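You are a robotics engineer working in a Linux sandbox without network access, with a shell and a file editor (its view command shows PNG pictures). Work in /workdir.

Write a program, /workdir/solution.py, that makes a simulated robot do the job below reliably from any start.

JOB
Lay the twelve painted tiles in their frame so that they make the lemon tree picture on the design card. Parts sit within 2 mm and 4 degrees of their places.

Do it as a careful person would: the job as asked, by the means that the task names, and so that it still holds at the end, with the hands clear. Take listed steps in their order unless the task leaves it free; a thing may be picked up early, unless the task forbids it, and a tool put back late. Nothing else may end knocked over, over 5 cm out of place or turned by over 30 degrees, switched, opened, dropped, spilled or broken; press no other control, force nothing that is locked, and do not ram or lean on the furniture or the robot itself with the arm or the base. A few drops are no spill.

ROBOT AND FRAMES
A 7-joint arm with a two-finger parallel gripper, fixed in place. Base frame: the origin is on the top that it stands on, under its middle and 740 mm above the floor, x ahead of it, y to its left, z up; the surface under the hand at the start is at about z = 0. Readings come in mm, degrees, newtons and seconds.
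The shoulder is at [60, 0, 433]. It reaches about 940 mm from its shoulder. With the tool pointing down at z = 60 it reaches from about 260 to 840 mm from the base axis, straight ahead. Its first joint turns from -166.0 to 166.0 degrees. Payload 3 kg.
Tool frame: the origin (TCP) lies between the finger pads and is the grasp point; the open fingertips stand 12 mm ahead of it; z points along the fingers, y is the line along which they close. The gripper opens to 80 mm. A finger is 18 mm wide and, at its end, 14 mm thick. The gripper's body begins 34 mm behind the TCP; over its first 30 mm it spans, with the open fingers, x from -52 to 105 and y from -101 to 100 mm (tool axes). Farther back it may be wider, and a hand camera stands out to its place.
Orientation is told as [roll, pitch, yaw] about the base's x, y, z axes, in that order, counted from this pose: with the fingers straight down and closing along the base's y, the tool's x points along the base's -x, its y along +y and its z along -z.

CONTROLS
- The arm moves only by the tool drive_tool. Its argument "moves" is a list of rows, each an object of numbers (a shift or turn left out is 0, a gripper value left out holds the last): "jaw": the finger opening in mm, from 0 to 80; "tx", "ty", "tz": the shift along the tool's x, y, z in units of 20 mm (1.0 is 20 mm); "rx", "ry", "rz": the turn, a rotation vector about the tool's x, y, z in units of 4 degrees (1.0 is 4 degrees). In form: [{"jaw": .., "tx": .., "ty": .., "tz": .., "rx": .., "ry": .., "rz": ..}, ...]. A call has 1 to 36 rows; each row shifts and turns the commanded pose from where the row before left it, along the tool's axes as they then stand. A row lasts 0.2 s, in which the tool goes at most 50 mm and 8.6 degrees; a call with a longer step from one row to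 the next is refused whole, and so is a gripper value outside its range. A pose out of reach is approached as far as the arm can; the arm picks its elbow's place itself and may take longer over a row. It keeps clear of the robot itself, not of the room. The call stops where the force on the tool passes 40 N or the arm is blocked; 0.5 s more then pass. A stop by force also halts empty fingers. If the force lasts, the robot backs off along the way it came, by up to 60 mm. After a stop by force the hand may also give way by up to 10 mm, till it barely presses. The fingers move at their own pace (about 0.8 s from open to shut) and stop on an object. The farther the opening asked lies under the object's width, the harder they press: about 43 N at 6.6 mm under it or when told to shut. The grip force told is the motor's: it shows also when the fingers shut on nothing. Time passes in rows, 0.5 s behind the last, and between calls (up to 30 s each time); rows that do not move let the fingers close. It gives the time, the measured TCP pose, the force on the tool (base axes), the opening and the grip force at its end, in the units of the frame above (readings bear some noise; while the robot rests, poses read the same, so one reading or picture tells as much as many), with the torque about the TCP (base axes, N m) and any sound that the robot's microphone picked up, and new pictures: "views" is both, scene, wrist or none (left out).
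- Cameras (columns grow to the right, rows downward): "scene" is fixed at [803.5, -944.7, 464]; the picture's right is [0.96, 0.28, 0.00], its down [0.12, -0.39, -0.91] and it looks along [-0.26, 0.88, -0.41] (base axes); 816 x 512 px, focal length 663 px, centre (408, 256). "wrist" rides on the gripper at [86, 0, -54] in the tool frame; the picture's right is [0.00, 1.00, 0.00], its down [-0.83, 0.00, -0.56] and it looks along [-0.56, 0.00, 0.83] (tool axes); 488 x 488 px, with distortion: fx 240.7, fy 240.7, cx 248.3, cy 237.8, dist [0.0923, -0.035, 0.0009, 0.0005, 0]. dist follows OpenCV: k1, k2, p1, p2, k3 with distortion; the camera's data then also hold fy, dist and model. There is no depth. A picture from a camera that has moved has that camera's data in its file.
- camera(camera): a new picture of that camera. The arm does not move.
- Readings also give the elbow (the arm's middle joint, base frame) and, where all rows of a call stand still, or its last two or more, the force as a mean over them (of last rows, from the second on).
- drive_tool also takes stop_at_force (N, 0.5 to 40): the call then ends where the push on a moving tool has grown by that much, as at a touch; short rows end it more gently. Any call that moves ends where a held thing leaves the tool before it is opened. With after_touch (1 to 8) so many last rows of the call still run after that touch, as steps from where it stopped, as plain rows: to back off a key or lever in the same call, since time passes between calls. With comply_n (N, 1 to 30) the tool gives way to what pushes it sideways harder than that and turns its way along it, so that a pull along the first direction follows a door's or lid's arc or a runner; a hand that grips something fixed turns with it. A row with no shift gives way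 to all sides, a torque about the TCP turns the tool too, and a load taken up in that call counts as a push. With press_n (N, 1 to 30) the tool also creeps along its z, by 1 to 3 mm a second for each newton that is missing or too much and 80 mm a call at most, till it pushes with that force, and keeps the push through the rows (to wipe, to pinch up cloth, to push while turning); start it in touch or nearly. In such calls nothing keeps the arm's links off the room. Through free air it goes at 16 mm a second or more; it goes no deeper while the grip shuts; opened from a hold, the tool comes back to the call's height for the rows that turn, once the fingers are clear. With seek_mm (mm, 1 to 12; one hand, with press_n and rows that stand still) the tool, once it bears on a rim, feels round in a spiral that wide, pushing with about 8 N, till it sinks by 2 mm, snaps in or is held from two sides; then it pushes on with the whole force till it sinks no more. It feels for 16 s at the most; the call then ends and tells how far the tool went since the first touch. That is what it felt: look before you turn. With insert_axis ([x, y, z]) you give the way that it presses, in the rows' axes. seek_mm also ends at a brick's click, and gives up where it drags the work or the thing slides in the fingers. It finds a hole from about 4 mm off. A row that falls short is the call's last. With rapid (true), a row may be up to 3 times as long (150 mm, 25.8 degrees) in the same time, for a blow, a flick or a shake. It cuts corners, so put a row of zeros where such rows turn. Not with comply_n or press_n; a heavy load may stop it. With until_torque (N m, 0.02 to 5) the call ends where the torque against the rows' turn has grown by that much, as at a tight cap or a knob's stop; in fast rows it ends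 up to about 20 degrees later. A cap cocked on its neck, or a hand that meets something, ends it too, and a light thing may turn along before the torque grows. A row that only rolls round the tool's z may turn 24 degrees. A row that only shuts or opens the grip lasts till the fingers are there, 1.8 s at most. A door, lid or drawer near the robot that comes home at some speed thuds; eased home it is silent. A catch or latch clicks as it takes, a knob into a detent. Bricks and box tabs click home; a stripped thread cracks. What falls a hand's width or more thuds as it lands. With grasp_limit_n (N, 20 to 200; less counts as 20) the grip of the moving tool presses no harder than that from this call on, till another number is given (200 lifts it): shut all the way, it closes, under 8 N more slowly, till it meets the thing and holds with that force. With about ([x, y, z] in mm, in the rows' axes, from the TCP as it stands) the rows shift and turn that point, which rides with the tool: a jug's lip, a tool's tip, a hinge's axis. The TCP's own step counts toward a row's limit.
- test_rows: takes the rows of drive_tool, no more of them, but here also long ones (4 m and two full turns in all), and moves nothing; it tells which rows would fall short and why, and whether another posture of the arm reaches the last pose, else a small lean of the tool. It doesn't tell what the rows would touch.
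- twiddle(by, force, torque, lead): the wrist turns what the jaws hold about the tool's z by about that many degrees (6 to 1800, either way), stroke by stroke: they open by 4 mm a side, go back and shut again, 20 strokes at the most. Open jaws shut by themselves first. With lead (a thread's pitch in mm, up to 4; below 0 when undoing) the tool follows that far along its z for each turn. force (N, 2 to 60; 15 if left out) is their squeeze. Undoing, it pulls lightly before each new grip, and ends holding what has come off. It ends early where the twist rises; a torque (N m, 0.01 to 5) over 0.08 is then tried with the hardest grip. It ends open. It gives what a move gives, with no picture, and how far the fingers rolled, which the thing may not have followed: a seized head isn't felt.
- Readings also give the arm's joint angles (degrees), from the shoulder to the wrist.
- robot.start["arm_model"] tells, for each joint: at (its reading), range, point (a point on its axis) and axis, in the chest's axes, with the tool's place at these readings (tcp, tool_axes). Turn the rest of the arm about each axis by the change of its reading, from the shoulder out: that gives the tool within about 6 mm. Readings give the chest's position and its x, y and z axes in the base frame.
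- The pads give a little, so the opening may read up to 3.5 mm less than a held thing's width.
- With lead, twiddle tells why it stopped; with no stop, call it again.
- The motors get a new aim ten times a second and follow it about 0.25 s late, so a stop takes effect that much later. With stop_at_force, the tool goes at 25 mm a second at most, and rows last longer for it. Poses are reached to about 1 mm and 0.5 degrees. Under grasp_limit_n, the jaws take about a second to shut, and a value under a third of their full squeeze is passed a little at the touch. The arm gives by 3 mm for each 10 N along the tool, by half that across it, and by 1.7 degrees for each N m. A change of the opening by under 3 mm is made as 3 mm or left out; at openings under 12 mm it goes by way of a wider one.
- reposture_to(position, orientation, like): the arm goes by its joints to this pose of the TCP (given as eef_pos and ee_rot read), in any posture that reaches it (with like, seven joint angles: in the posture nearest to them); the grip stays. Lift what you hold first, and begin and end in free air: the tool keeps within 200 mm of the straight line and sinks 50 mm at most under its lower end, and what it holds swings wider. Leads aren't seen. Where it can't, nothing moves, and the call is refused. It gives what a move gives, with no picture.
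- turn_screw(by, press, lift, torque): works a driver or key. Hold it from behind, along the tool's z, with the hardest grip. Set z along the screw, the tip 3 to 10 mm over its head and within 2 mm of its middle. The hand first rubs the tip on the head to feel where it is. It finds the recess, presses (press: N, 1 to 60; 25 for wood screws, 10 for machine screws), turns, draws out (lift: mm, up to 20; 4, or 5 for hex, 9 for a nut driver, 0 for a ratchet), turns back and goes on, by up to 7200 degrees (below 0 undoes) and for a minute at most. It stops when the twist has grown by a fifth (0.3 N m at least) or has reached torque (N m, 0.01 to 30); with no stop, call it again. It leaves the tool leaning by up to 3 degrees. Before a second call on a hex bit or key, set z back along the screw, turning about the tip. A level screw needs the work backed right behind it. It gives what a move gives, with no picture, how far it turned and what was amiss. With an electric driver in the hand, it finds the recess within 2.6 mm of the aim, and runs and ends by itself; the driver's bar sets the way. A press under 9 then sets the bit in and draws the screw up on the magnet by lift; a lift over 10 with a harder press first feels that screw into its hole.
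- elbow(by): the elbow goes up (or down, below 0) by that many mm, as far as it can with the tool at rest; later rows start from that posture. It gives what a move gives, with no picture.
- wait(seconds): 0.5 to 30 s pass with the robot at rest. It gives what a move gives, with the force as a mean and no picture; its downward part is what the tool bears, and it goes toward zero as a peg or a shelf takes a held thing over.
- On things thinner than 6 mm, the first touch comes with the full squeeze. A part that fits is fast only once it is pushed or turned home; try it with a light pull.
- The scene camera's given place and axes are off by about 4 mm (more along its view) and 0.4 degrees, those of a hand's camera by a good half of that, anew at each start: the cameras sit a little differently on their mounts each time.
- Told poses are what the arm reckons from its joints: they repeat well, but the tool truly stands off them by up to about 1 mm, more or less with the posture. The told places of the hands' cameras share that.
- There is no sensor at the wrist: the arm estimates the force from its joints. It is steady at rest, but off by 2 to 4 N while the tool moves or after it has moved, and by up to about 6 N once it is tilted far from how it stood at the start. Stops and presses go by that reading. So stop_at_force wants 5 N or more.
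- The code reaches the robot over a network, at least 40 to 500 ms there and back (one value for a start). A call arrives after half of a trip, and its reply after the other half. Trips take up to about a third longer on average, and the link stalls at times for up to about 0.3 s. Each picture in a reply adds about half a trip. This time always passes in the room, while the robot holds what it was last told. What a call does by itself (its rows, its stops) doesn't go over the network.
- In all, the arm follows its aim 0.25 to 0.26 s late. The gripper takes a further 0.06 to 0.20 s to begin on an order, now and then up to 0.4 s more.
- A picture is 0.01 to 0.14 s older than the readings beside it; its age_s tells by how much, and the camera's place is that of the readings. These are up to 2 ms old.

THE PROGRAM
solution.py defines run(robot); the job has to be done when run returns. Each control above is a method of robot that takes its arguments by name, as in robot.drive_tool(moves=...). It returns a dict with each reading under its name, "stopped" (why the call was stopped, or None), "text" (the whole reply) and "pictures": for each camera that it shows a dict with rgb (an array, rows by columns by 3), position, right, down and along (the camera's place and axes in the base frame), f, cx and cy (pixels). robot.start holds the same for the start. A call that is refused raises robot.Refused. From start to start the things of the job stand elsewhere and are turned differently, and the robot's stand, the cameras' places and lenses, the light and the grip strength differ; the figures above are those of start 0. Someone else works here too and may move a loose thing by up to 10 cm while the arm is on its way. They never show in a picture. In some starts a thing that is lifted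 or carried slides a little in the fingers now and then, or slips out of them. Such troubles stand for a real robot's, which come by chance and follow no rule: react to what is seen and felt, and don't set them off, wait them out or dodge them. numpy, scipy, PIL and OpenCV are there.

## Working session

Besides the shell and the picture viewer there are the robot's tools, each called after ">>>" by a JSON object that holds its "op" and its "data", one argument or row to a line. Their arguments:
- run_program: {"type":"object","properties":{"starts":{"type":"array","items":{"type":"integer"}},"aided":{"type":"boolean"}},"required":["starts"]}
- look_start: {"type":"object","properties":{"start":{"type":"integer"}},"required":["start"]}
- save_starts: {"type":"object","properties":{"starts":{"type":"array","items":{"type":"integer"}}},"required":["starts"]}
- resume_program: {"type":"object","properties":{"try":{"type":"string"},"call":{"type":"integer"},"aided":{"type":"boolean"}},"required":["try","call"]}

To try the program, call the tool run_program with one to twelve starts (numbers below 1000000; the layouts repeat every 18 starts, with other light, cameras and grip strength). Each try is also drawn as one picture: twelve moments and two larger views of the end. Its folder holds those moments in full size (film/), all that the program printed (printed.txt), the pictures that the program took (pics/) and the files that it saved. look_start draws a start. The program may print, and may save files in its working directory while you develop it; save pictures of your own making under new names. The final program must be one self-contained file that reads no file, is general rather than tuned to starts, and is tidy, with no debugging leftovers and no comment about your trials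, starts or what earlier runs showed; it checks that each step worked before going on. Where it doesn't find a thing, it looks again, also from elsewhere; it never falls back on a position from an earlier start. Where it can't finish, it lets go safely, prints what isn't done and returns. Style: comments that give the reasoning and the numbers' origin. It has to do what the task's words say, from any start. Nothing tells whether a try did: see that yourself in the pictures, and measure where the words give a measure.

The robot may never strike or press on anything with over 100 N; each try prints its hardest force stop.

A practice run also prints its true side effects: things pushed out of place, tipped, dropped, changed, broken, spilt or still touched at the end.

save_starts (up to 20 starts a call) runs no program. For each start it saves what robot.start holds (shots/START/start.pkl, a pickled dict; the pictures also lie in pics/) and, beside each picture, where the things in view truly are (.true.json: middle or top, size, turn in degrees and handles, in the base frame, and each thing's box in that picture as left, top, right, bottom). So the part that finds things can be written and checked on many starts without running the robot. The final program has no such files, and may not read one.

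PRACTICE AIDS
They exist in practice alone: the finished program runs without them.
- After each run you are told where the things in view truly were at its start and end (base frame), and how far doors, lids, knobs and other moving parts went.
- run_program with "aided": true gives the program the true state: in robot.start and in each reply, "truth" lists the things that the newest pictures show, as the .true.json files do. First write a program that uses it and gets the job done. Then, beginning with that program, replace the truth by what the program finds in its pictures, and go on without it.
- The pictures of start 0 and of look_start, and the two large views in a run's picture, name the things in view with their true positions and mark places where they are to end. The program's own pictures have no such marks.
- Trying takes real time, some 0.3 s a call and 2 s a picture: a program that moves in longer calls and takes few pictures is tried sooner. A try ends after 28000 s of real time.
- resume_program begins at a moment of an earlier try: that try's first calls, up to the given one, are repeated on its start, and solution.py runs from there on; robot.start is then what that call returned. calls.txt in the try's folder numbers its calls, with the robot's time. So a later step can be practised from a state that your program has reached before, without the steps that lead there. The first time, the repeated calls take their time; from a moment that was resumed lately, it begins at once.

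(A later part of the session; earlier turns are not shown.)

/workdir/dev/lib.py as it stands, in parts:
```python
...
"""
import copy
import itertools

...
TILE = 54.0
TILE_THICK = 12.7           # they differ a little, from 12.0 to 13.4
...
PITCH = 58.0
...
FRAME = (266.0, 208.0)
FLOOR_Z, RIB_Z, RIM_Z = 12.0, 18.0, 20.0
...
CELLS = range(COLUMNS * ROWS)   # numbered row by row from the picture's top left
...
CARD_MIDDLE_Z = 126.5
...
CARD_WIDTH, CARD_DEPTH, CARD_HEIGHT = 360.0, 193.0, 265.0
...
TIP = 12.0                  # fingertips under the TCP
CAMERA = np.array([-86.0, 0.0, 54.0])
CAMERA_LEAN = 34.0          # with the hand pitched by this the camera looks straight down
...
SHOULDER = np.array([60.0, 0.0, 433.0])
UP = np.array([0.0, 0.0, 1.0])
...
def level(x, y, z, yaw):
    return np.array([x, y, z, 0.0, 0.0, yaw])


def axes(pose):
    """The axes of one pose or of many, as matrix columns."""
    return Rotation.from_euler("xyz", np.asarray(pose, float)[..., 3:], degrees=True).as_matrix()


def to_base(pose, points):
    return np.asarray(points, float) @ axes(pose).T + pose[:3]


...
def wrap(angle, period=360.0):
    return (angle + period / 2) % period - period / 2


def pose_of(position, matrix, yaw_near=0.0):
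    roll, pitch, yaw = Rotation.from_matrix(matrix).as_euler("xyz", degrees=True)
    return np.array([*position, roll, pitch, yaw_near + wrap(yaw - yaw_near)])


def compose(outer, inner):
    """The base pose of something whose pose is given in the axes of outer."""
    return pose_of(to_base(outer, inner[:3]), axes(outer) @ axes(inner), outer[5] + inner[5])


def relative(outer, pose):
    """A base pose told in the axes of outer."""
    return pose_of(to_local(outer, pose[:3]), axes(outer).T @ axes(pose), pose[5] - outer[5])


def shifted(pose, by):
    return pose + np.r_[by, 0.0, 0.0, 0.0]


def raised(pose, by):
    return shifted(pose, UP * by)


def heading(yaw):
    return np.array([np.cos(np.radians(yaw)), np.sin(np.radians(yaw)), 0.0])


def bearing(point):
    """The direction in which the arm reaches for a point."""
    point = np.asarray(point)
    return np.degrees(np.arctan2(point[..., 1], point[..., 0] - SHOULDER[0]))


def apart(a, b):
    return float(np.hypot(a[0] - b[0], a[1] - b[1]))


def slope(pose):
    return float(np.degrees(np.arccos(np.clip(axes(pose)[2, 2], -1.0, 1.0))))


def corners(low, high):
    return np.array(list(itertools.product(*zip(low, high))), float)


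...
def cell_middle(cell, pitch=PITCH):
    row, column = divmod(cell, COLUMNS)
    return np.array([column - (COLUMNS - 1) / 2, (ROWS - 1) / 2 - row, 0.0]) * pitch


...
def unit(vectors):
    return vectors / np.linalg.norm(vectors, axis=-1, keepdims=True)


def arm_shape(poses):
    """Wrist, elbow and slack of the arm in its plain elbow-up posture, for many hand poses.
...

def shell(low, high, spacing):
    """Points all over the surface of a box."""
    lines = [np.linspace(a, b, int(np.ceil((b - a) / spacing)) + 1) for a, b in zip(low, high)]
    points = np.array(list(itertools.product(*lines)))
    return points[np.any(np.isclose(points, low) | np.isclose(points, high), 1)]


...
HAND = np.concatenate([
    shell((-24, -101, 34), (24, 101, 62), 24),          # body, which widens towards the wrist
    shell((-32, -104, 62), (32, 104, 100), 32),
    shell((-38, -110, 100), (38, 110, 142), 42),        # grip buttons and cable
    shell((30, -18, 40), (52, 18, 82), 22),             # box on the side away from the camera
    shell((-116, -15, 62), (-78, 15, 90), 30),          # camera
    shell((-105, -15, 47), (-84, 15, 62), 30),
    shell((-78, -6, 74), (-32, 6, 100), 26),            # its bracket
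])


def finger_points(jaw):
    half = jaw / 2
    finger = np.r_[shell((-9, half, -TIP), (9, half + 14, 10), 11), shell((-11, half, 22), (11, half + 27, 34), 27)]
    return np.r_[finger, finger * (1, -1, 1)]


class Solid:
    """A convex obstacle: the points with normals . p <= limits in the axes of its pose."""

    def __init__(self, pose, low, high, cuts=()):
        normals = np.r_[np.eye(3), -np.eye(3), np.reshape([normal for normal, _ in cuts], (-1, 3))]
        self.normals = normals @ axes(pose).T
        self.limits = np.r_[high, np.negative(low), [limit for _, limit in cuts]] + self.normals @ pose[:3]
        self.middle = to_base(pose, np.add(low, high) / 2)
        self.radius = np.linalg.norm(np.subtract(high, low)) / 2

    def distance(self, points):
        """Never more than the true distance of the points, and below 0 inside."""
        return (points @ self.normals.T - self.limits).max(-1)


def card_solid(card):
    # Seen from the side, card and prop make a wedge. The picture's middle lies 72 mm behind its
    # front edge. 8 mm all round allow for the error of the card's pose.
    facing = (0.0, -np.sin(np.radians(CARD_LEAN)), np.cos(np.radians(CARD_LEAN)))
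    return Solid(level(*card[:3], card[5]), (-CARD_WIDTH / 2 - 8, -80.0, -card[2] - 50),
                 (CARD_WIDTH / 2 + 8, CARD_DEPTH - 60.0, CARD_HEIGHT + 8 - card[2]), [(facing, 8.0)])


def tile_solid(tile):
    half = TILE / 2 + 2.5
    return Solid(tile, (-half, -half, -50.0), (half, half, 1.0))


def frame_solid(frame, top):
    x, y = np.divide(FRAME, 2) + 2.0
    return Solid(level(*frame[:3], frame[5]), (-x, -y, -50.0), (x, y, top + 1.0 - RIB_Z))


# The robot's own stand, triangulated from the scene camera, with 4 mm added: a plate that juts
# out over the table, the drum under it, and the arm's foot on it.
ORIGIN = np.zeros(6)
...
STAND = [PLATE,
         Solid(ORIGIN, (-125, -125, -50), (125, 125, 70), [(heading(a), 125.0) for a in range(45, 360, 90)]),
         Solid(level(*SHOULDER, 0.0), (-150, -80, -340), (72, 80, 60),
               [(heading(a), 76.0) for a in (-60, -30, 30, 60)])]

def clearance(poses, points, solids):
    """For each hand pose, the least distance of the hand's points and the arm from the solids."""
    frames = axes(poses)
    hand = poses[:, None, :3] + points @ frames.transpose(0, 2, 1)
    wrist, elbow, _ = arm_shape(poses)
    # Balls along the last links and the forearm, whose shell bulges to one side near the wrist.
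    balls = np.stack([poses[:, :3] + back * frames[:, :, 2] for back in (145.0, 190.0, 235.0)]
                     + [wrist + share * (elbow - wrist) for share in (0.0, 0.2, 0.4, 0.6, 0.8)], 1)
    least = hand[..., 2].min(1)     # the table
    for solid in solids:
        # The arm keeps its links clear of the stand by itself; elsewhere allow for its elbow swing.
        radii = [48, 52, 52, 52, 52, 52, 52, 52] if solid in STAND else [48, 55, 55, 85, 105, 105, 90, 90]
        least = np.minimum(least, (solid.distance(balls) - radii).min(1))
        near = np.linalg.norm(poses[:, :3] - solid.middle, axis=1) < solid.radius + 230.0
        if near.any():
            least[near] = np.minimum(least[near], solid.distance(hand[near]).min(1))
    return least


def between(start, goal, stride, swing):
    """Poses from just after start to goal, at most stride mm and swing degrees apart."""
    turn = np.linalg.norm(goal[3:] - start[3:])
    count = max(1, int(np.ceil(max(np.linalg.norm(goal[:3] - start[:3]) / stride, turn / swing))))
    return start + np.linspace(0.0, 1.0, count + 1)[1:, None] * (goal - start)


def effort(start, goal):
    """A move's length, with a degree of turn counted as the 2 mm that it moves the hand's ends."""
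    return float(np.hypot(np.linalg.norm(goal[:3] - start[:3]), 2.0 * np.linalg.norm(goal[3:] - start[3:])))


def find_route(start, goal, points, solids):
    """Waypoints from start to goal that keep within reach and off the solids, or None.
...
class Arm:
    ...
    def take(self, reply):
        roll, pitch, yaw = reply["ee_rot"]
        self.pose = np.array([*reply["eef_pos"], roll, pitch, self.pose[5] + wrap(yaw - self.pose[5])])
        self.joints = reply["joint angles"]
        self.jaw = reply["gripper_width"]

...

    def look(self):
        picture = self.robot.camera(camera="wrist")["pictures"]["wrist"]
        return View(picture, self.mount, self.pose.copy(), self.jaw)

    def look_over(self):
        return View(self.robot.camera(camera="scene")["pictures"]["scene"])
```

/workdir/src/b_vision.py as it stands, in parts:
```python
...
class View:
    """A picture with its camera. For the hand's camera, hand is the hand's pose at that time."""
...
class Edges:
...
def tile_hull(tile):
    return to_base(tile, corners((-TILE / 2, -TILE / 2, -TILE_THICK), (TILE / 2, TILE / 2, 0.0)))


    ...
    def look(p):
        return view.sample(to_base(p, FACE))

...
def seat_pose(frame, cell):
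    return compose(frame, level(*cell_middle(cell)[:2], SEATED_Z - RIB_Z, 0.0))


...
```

```bash
cd /workdir && python3 - <<'EOF'
s=open('src/c_arm.py').read()

s=s.replace('''def shell(low, high, spacing):''','''def unwound(poses):
    """The same poses, with that number of whole turns in their yaw which joint 7 can follow."""
    poses = np.array(poses, float)
    middle = bearing(poses) + 45.0
    poses[..., 5] = middle + wrap(poses[..., 5] - middle)
    return poses


def shell(low, high, spacing):''')

old=s[s.index('def finger_points(jaw):'):s.index('class Solid:')]
new='''def hand_points(jaw, held=None):
    """Points all over the hand, and over the tile that it holds at the pose held."""
    half = jaw / 2
    finger = np.r_[shell((-9, half, -TIP), (9, half + 14, 10), 11), shell((-11, half, 22), (11, half + 27, 34), 27)]
    return np.concatenate([HAND, finger, finger * (1, -1, 1)] + ([] if held is None else [to_base(held, TILE_POINTS)]))


'''
s=s.replace(old,new)
s=s.replace('''    shell((-78, -6, 74), (-32, 6, 100), 26),            # its bracket
])
''','''    shell((-78, -6, 74), (-32, 6, 100), 26),            # its bracket
])
TILE_POINTS = shell((-TILE / 2, -TILE / 2, -TILE_THICK), (TILE / 2, TILE / 2, 0.0), 13.5)
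''')
s=s.replace('''        self.middle = to_base(pose, np.add(low, high) / 2)
        self.radius = np.linalg.norm(np.subtract(high, low)) / 2
''','''        self.corners = to_base(pose, corners(low, high))
        self.low, self.high = self.corners.min(0), self.corners.max(0)
''')
old=s[s.index('def tile_solid(tile):'):s.index("# The robot's own stand")]
new='''def tile_solid(tile):
    half = TILE / 2 + 2.0
    return Solid(tile, (-half, -half, -50.0), (half, half, 0.7))


def frame_solid(frame):
    x, y = np.divide(FRAME, 2) + 2.0
    return Solid(level(*frame[:2], 0.0, frame[5]), (-x, -y, -50.0), (x, y, RIM_Z))


'''
s=s.replace(old,new)
old=s[s.index('def clearance('):s.index('def between(')]
new='''def room(points, solids):
    """The least distance of a set of points, or of each of many sets, from the solids."""
    least = np.full(points.shape[:-2], 100.0)
    low, high = points.min(-2), points.max(-2)
    for solid in solids:
        near = np.all((low < solid.high + 40.0) & (high > solid.low - 40.0), -1)
        least[near] = np.minimum(least[near], solid.distance(points[near]).min(-1))
    return least


def clearance(poses, points, solids):
    """For each hand pose, the least distance of the hand's points and the arm from the solids."""
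    frames = axes(poses)
    hand = poses[:, None, :3] + points @ frames.transpose(0, 2, 1)
    least = np.minimum(room(hand, solids), hand[..., 2].min(1))     # the table is at z = 0
    # Balls along the last links and the forearm, whose shell bulges to one side near the wrist.
    wrist, elbow, _ = arm_shape(poses)
    balls = np.stack([poses[:, :3] + back * frames[:, :, 2] for back in (145.0, 190.0, 235.0)]
                     + [wrist + share * (elbow - wrist) for share in (0.0, 0.2, 0.4, 0.6, 0.8)], 1)
    for solid in solids:
        # The arm keeps its links clear of the stand by itself; elsewhere allow for its elbow swing.
        radii = [48, 52, 52, 52, 52, 52, 52, 52] if solid in STAND else [48, 55, 55, 85, 105, 105, 90, 90]
        least = np.minimum(least, (solid.distance(balls) - radii).min(1))
    return least


def possible(poses, points, solids, reserve=0.5):
    """Which of the hand poses are within reach and clear of the solids, both with a reserve."""
    poses = unwound(poses)
    good = arm_shape(poses)[2] >= reserve
    if good.any():
        good[good] = clearance(poses[good], points, solids) >= reserve
    return good


'''
s=s.replace(old,new)
old=s[s.index('    def look(self):'):]
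new='''    def look(self):
        reply = self.robot.camera(camera="wrist")
        self.take(reply)
        return View(reply["pictures"]["wrist"], self.mount, self.pose.copy())

    def look_over(self):
        return View(self.robot.camera(camera="scene")["pictures"]["scene"])


'''
s=s.replace(old,new)
open('src/c_arm.py','w').write(s)
h=open('src/a_head.py').read()
h=h.replace('import copy\n','import collections\nimport copy\n')
h=h.replace('''def shifted(pose, by):''','''def inverse(pose):
    return relative(pose, np.zeros(6))


def shifted(pose, by):''')
open('src/a_head.py','w').write(h)
EOF
cat > src/d_plan.py <<'EOF'
# ---------------------------------------------------------------------------------------------
# Planning
# ---------------------------------------------------------------------------------------------

OPEN_JAW = 64.0     # 5 mm of room to each side of a tile
HOVER = 45.0        # a held tile's height over the table: 20 mm over the tiles in the frame
SAFE_Z = 29.0       # nothing flat is as high as this; under it the hand feels its way


def viewpoints(target, distance, direction):
    """Hand poses that show the target from about that distance and direction, with their flaws."""
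    # The middle of what the fingers leave of the picture is 12 degrees off the camera's axis.
    sight = Rotation.from_euler("y", 12.0 - CAMERA_LEAN, degrees=True).apply(-UP)
    across = unit(np.cross(direction, (0.6, 0.8, 0.0)))
    poses, flaws = [], []
    for off, about in [(0, 0), *itertools.product((12, 24, 36), range(0, 360, 45))]:
        pivot = Rotation.from_rotvec(about * direction, degrees=True).apply(across)
        line = Rotation.from_rotvec(off * pivot, degrees=True).apply(direction)
        for yaw, farther in itertools.product(range(0, 360, 30), (1.0, 1.25)):
            turn = Rotation.from_euler("z", yaw, degrees=True)
            half_way = unit(turn.apply(sight) + line)
            turn = Rotation.from_quat([*np.cross(half_way, line), half_way @ line]) * turn
            pose = pose_of(target - farther * distance * line - turn.apply(CAMERA), turn.as_matrix())
            if slope(pose) < 42.0:
                poses.append(pose)
                flaws.append(12.0 * off + 600.0 * (farther - 1.0) + 4.0 * slope(pose) + 6.0 * abs(pose[3]))
    return unwound(poses), np.array(flaws)


class Table:
    """What is known of the things on the table, and what the hand can do among them."""

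    def __init__(self):
        self.card = None
        self.faces = None
        self.frame = None
        self.loose = {}     # the pose of each tile that has been seen and is not in its place
        self.laid = set()
        self.ground = []    # points at which something stood, so that there is table

    def seat(self, cell):
        return seat_pose(self.frame, cell)

    def laid_faces(self):
        return {cell: self.faces[cell] for cell in self.laid}

    def note_tile(self, cell, tile):
        """A tile that is not down in its pocket stands 6 mm higher or leans by 6 degrees or more."""
        off = None if self.frame is None else relative(self.seat(cell), tile)
        if off is not None and np.abs(off[:3]).max() < 3.2 and slope(off) < 3.2 and abs(wrap(off[5])) < 3.0:
            self.loose.pop(cell, None)
            self.laid.add(cell)
        else:
            self.loose[cell] = tile
            self.laid.discard(cell)

    def tall_solids(self):
        if self.card is None:   # it may be anywhere
            return STAND + [Solid(ORIGIN, (-2000, -2000, -50), (2000, 2000, CARD_HEIGHT + 8))]
        return STAND + [card_solid(self.card)]

    def solids(self, but=None, frame=True):
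        flat = [tile_solid(tile) for cell, tile in self.loose.items() if cell != but]
        if frame and self.frame is not None:
            flat += [frame_solid(self.frame)] + [tile_solid(self.seat(cell)) for cell in self.laid]
        return self.tall_solids() + flat

    def on_frame(self, tile):
        flat = level(*tile[:2], TILE_THICK, tile[5])
        return self.frame is not None and room(to_base(flat, TILE_POINTS), [frame_solid(self.frame)]) < -1.0

    def grips(self, cell, awkward=False):
        """Poses of the hand, in the tile's axes, with which the tile can be let into its pocket.

        The joints are too narrow for a finger. So the tips end 9 mm over the tile's underside,
        which is 2 mm down in the pocket when they meet a neighbour, or 7 mm where there is none.
        An awkwardly lying tile may also be taken off its middle, or by its top 2 mm.
        """
        for quarter in range(4):
            beside = any(abs(np.linalg.norm(gap) - PITCH) < 1.0 and abs(gap @ heading(90 * quarter)) < 1.0
                         for gap in (cell_middle(other) - cell_middle(cell) for other in self.laid))
            depths = [9.0] if beside else [7.0]
            for height, along in itertools.product(depths + [10.2] * awkward, (0, 15, -15) if awkward else (0,)):
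                yield level(*along * heading(90 * quarter)[:2], TIP + height - TILE_THICK, 90.0 * quarter)

    def can_grip(self, cell, tile, grip, reserve=0.5):
        poses = [compose(tile, raised(grip, up)) for up in (0.0, HOVER / 2, HOVER)]
        return possible(poses, hand_points(OPEN_JAW), self.solids(cell), reserve).all()

    def hover(self, cell, grip):
        """The hand's pose for measuring just before it lays a tile, or None if it cannot lay it.

        The hand stands off to the side, so that its camera sees the pocket past the tile.
        """
        place = compose(self.seat(cell), raised(grip, 4.0))
        points, solids = hand_points(OPEN_JAW, inverse(grip)), self.solids(cell, frame=False)
        for aside in (50.0, 25.0):
            hover = compose(place, level(aside, 0.0, HOVER - FLOOR_Z - 4.0, 0.0))
            if possible([place, raised(place, 20.0), hover], points, solids).all():
                return unwound(hover)
        return None

    def ways_to_lay(self, cell, tile, awkward=False, reserve=0.5):
        return [grip for grip in self.grips(cell, awkward)
                if self.can_grip(cell, tile, grip, reserve) and self.hover(cell, grip) is not None]

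    def free_spots(self, cell, near):
        """Poses round near, the nearest first, at which a tile would lie free on the table."""
        ground = cv2.convexHull(np.array(self.ground, np.float32))
        solids = self.solids(cell)
        for far, angle in [(0, 0), *itertools.product((25, 50, 80, 115, 155, 200), range(0, 360, 15))]:
            spot = shifted(level(*near[:2], TILE_THICK, near[5]), far * heading(angle))
            if cv2.pointPolygonTest(ground, tuple(spot[:2]), False) > 0 \
                    and room(to_base(spot, TILE_POINTS), solids) > 8.0:
                yield spot

    def touches(self, cell, shift, lead):
        """Poses in which the shut fingers bear on a tile's face and can draw it along by shift.

        They bear lead mm ahead of its middle, so that it trails and does not turn. Leaning the
        hand gains reach, both outwards and towards the stand.
        """
        contact = to_base(self.loose[cell], lead * unit(shift) @ axes(self.loose[cell]) * (1, 1, 0))
        solids = self.solids(cell)
        for pitch in (0, 15, -15, 25, -25, 35, -35, 45):
            poses = np.array([[0, 0, 0, 0, pitch, bearing(contact) + turn] for turn in range(-90, 181, 30)], float)
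            poses[:, :3] = contact - axes(poses) @ (9.0 * np.sign(pitch), 0.0, -TIP)    # the lowest edge
            for stop in (0 * UP, shift, shift / 2, HOVER * UP, shift + HOVER * UP):
                poses = poses[possible(shifted(poses, stop), hand_points(0.0), solids)] if len(poses) else poses
            yield from poses

    def slides(self, cell):
        """Ways to draw a tile over the table to where it can be taken: (hand pose, shift)."""
        tile = self.loose[cell]
        solids = self.solids(cell)
        wanted = min(3.0, room(to_base(tile, TILE_POINTS), solids) - 0.3)
        for spot in self.free_spots(cell, tile):
            way = np.array([to_base(pose, TILE_POINTS) for pose in between(tile, spot, 8.0, 90.0)])
            if apart(tile, spot) > 1.0 and room(way, solids).min() >= wanted \
                    and self.ways_to_lay(cell, spot, reserve=6.0):
                shift = (spot[:3] - tile[:3]) * (1, 1, 0)
                yield from ((touch, shift) for touch in self.touches(cell, shift, 13.0))

    def stopovers(self, cell):
        """Ways to set a tile down where it can be taken with another grip: (grip, spot)."""
        grips = [grip for grip in self.grips(cell, True) if self.can_grip(cell, self.loose[cell], grip)]
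        for spot in self.free_spots(cell, self.loose[cell]) if grips else ():
            for turn in range(0, 360, 45):
                spot = level(*spot[:3], self.loose[cell][5] + turn)
                if self.ways_to_lay(cell, spot, reserve=6.0):
                    yield from ((grip, spot) for grip in grips if self.can_grip(cell, spot, grip, 3.0))


EOF
cat src/a_head.py src/b_vision.py src/c_arm.py src/d_plan.py > dev/lib.py
cat > dev/t_plan.py <<'EOF'
import sys,time,pickle,json; sys.path.insert(0,'dev')
from lib import *
np.set_printoptions(precision=0,suppress=True,linewidth=160)
cards=pickle.load(open('dev/cards.pkl','rb'))
def table_of(s):
    T=json.load(open(f'shots/{s}/pics/000_scene.true.json'))['things']; t=Table(); t.card=cards[s].copy(); t.card[2]=CARD_MIDDLE_Z
    t.frame=level(*T[0]['centre'][:2],18,t.card[5]+wrap(T[0]['yaw']-t.card[5],180))
    t.loose={c:level(*T[c+1]['centre'][:2],12.7,T[c+1]['yaw']) for c in CELLS}
    t.ground=[p[:2] for x in t.loose.values() for p in tile_hull(x)]+[p[:2] for p in frame_solid(t.frame).corners]+[t.card[:2]]
    return t
if __name__=='__main__':
  for s in map(int,sys.argv[1:]) if len(sys.argv)>1 else range(18):
    t=table_of(s); t0=time.time(); log=[]; d=pickle.load(open(f'shots/{s}/start.pkl','rb')); at=unwound(np.r_[d['eef_pos'],d['ee_rot']])
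    def go(goal,pts):
        global at
        goal=unwound(goal); t1=time.time(); r=find_route(at,goal,pts,t.solids())
        if r is None or len(r)>1 or time.time()-t1>1: log.append(f'[route {r and len(r)} {time.time()-t1:.1f}s z{r and max(p[2] for p in r):.0f}]' if r else f'[NO ROUTE {at} {goal}]')
        at=goal
    p,f=viewpoints(t.card[:3],270,unit(heading(t.card[5]+90)-UP)); ok=possible(p,hand_points(80),t.solids(),15); i=np.flatnonzero(ok)[f[ok].argmin()]; log.append(f'card flaw {f[i]:.0f} {p[i]}'); go(p[i],hand_points(80))
    p,f=viewpoints(t.frame[:3],380,-UP); ok=possible(p,hand_points(80),t.solids(),15); i=np.flatnonzero(ok)[f[ok].argmin()]; log.append(f'frame flaw {f[i]:.0f}'); go(p[i],hand_points(80))
    for it in range(30):
        if not t.loose: break
        plans=[(effort(at,unwound(compose(t.loose[c],g)))+effort(unwound(compose(t.loose[c],g)),t.hover(c,g))+60*g[2],c,g) for c in t.loose for g in t.ways_to_lay(c,t.loose[c])]
        if plans:
            _,c,g=min(plans,key=lambda p:p[0]); go(compose(t.loose[c],raised(g,HOVER)),hand_points(64)); del t.loose[c]; go(t.hover(c,g),hand_points(54,inverse(g))); t.laid.add(c); log.append(f'{c}{"sd"[int(g[2]<7)]}'); continue
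        for c in t.loose:
            sl=next(t.slides(c),None)
            if sl: go(raised(sl[0],HOVER),hand_points(0)); at=unwound(raised(shifted(*sl),HOVER)); log.append(f'slide{c}(r{apart(t.loose[c],SHOULDER):.0f} p{sl[0][4]:.0f} y{sl[0][5]-bearing(sl[0]):.0f} d{np.linalg.norm(sl[1]):.0f})'); t.loose[c]=shifted(t.loose[c],sl[1]); break
        else:
            for c in t.loose:
                st=next(t.stopovers(c),None)
                if st: log.append(f'stop{c}'); t.loose[c]=st[1]; break
            else: log.append(f'STUCK {t.loose}'); break
    print(s,f'{time.time()-t0:.1f}s',*log,flush=True)
EOF
python3 dev/t_plan.py
```

```text
0 7.6s card flaw 136 [677. -43. 301.  -7. -22.  58.] frame flaw 88 4d 8d 6d 9d 11d 5s 10s slide0(r831 p25 y180 d80) 0d slide1(r202 p15 y0 d115) 1s slide2(r821 p25 y180 d80) [route 2 0.1s z66] 2s [route 3 0.2s z70] slide3(r500 p0 y-60 d25) [route 3 0.1s z64] 3d slide7(r270 p0 y-90 d50) 7s
1 5.7s card flaw 107 [ 351. -166.  301.    2.  -23.   91.] frame flaw 88 0d 9d 6d 5s 10s 8d 1s 3d 4s 11d 2s [route 2 0.1s z72] slide7(r178 p-25 y150 d155) 7s
2 7.2s card flaw 94 [414. 437. 301.  -0. -23.  90.] frame flaw 88 10d 4d 2d 8d 3d 7d [route 2 0.1s z66] [route 2 0.1s z66] 1s slide0(r780 p15 y120 d25) 0s slide5(r811 p-35 y60 d80) 5s slide6(r232 p15 y-61 d115) 6s [route 2 0.3s z70] slide9(r481 p0 y-90 d25) [route 2 0.1s z66] 9s [route 2 0.2s z72] slide11(r275 p15 y31 d50) [route 3 0.2s z72] 11s
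3 7.2s card flaw 132 [643.   3. 301.   6. -23.  31.] frame flaw 88 10d 6s [route 2 0.1s z64] [route 2 0.1s z64] 0d 11d 5d 9s 8d 7s 4s slide1(r259 p0 y-90 d50) 1s slide2(r823 p-35 y30 d80) [route 2 0.1s z66] [route 2 0.1s z66] 2s slide3(r132 p35 y-30 d200) 3s
4 6.1s card flaw 148 [652.  -3. 300.  -9. -22. -32.] frame flaw 88 9d 10d 6d 4d 3d 2s 8s 1d 0s slide5(r238 p15 y-91 d80) 5s slide7(r819 p25 y150 d80) 7s slide11(r784 p15 y120 d50) 11s
5 4.7s card flaw 125 [615.  24. 301.   5. -23.  31.] frame flaw 88 6d 8d 1d 9d [route 2 0.1s z64] [route 2 0.1s z64] 7d 10s 5s 3d 4s slide0(r811 p25 y150 d80) 0s [route 2 0.1s z70] slide2(r773 p0 y-90 d25) [route 2 0.1s z70] 2s slide11(r207 p15 y-31 d115) 11s
6 4.3s card flaw 143 [553.  72. 301.   8. -22.  32.] frame flaw 88 0d 9d [route 2 0.0s z64] [route 2 0.0s z64] 2d 8d 7d 5d 10d 3s 4s slide1(r131 p35 y-0 d200) 1s slide6(r268 p0 y-90 d50) 6s slide11(r256 p15 y-91 d50) 11s
7 9.0s card flaw 151 [528. -29. 300.  -9. -22.  58.] frame flaw 88 0d 5d 6d 11d 8d 2d 10s [route 2 0.1s z66] [route 2 0.1s z66] 4s [route 2 0.2s z66] [route 3 0.3s z66] 7s [route 3 0.2s z70] slide3(r265 p0 y-90 d50) [route 2 0.1s z66] 3s [route 2 0.1s z72] slide9(r245 p15 y-61 d80) [route 2 0.1s z72] [route 2 0.1s z66] 9s STUCK {1: array([ 116., -164.,   13.,    0.,    0.,  -69.])}
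8 8.1s card flaw 103 [344. 439. 301.   2. -23.  90.] frame flaw 88 10d [route 2 0.1s z64] 9d 2d 0d 6d 5s 8d 4s [route 3 0.4s z73] slide1(r166 p35 y-60 d155) 1s [route 2 0.2s z70] slide3(r276 p0 y150 d80) 3d [route 3 0.6s z70] slide7(r298 p0 y150 d25) [route 2 0.1s z66] 7s [route 2 0.1s z72] slide11(r264 p-15 y180 d80) [route 2 0.1s z66] 11s
9 6.9s card flaw 95 [ 427. -428.  301.   -1.  -23.   -0.] frame flaw 88 4d 11d 0d [route 2 0.1s z64] [route 2 0.1s z64] 9d 7s 2d 5s 8s [route 2 0.1s z73] slide1(r141 p35 y0 d200) 1s slide3(r202 p-15 y180 d115) 3s slide6(r201 p25 y-30 d155) 6s slide10(r808 p-35 y60 d80) 10s
10 6.7s card flaw 145 [660. -57. 301.   8. -22.  32.] frame flaw 88 11d 4d 9d 3d 7d 5s 8s slide0(r801 p-25 y60 d50) 0s slide1(r205 p15 y-31 d115) 1s slide2(r820 p25 y150 d80) 2d slide6(r268 p0 y-90 d50) 6s slide10(r781 p15 y120 d25) 10s
11 7.9s card flaw 92 [ 398. -456.  301.    0.  -23.    0.] frame flaw 88 0d 6d 8d 11d 10s 4s [route 2 0.1s z66] [route 2 0.1s z66] 7s slide1(r247 p15 y-91 d115) 1d slide2(r788 p15 y120 d50) 2s slide3(r262 p0 y-90 d50) 3s slide5(r806 p15 y150 d50) 5s slide9(r190 p25 y-30 d155) 9s
12 6.8s card flaw 152 [341. 179. 300.  -9. -22. 148.] frame flaw 88 10d 5d 1d 11d 3d 2d 4s slide0(r468 p0 y-90 d25) 0s slide6(r233 p15 y-91 d80) 6s [route 2 0.2s z72] slide7(r247 p15 y-91 d80) 7s slide8(r778 p15 y120 d25) 8d STUCK {9: array([261.,  28.,  13.,   0.,   0., -29.])}
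13 7.0s card flaw 107 [510. 464. 301.  -2. -23.  89.] frame flaw 88 8d 10d 5d 3d [route 2 0.1s z64] [route 2 0.1s z64] 7d 4s 9s slide0(r791 p15 y120 d50) 0d [route 3 0.2s z70] slide1(r268 p0 y180 d50) [route 2 0.1s z66] 1s slide2(r797 p15 y150 d50) 2s slide6(r182 p25 y-30 d155) 6s slide11(r320 p0 y30 d25) 11s
14 9.8s card flaw 101 [502. -32. 301.   2. -23. -90.] frame flaw 88 6d 3d 10s 4d 2s 9d 7s 1d slide5(r298 p0 y150 d50) 5s slide8(r258 p0 y-90 d50) 8s slide0(r118 p-35 y180 d200) 0s slide11(r802 p15 y150 d50) 11s
15 8.7s card flaw 154 [573. -34. 300. -10. -22.  58.] frame flaw 88 2d 1d 11d 0d 3s 4d slide5(r812 p15 y180 d80) 5s slide6(r210 p15 y-31 d115) 6s slide7(r217 p15 y0 d115) 7s slide8(r785 p15 y120 d50) 8d slide9(r153 p35 y-30 d155) 9s [route 2 0.2s z70] slide10(r742 p0 y-30 d25) [route 2 0.1s z70] [route 2 0.1s z66] 10s
16 4.4s card flaw 138 [586.  75. 301.  -7. -22.  58.] frame flaw 88 9d 2d 10d 4d 7d 0s 3s 5s 8s 11s slide1(r266 p0 y-90 d50) 1s slide6(r135 p35 y-30 d200) 6s
17 7.5s card flaw 112 [577.  55. 301.  -3. -23.  59.] frame flaw 88 8d 2d [route 2 0.1s z64] [route 2 0.1s z64] 7d 10d 5d 4s 9s 0d 3s slide1(r373 p0 y-90 d25) 1s slide6(r191 p25 y-30 d155) 6s slide11(r217 p15 y-61 d115) 11s/workdir/dev/lib.py:613: RuntimeWarning: invalid value encountered in sqrt
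  elbow = SHOULDER + part[:, None] * line + np.sqrt(UPPER_ARM ** 2 - part ** 2)[:, None] * above
```

```bash
cd /workdir && cat > /tmp/a.py <<'EOF'
import sys; sys.path.insert(0,'dev')
from t_plan import *
ims=[]
for s,c in ((7,1),(12,9)):
    t=table_of(s); tile=t.loose[c]; all_=dict(t.loose); t.loose={c:tile}; t.laid=set(CELLS)-{c}
    im=np.full((700,700,3),255,np.uint8); P=lambda p:np.int32(np.round(np.stack([350-np.asarray(p)[...,1]*.6,600-np.asarray(p)[...,0]*.6],-1)))
    for so in t.solids(): cv2.polylines(im,[cv2.convexHull(P(so.corners))],True,(0,0,0),1)
    for x in all_.values(): cv2.polylines(im,[cv2.convexHull(P(tile_hull(x)))],True,(200,200,200),1)
    cv2.polylines(im,[cv2.convexHull(P(np.array(t.ground)))],True,(255,0,0),1)
    for r in (265,770): cv2.circle(im,tuple(P([60,0])),int(r*.6),(0,200,200),1)
    sol=t.solids(c)
    for spot in t.free_spots(c,tile):
        way=np.array([to_base(p,TILE_POINTS) for p in between(tile,spot,8,90)]); free=room(way,sol).min()>3
        lay=bool(t.ways_to_lay(c,spot,reserve=6)); sh=(spot[:3]-tile[:3])
        to=apart(spot,tile)>1 and next(t.touches(c,sh,13),None) is not None
        cv2.circle(im,tuple(P(spot)),3,(0,0,255) if not free else (0,180,0) if to else (0,160,255),-1 if lay else 1)
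    ims.append(im)
cv2.imwrite('dev/t.png',np.hstack(ims))
import pickle; print(pickle.load(open('shots/0/start.pkl','rb'))['arm_model'])
EOF
python3 /tmp/a.py
```

```text
{'at': [11.91, -0.38, 0.04, 136.79, 0.04, 43.54, 12.04], 'range': [[-164.0, 164.0], [-99.0, 99.0], [-164.0, 164.0], [6.0, 174.0], [-164.0, 164.0], [-33.0, 179.0], [-209.0, 119.0]], 'point': [[60.0, 0.0, 0.0], [60.0, 0.0, 0.0], [57.9, -0.4, 316.0], [138.6, 16.6, 316.6], [456.1, 83.9, 95.4], [456.1, 83.9, 95.4], [542.3, 102.1, -11.5]], 'axis': [[0.0, 0.0, 1.0], [-0.2064, 0.9785, 0.0], [-0.0066, -0.0014, 1.0], [-0.2071, 0.9783, 0.0], [0.6746, 0.1428, -0.7242], [-0.2065, 0.9784, 0.0005], [0.0008, 0.0007, -1.0]], 'slides': [False, False, False, False, False, False, False], 'tcp': [542.4, 102.2, -111.5], 'tool_axes': [[-1.0, 0.0021, -0.0008], [0.0021, 1.0, 0.0007], [0.0008, 0.0007, -1.0]]}
```

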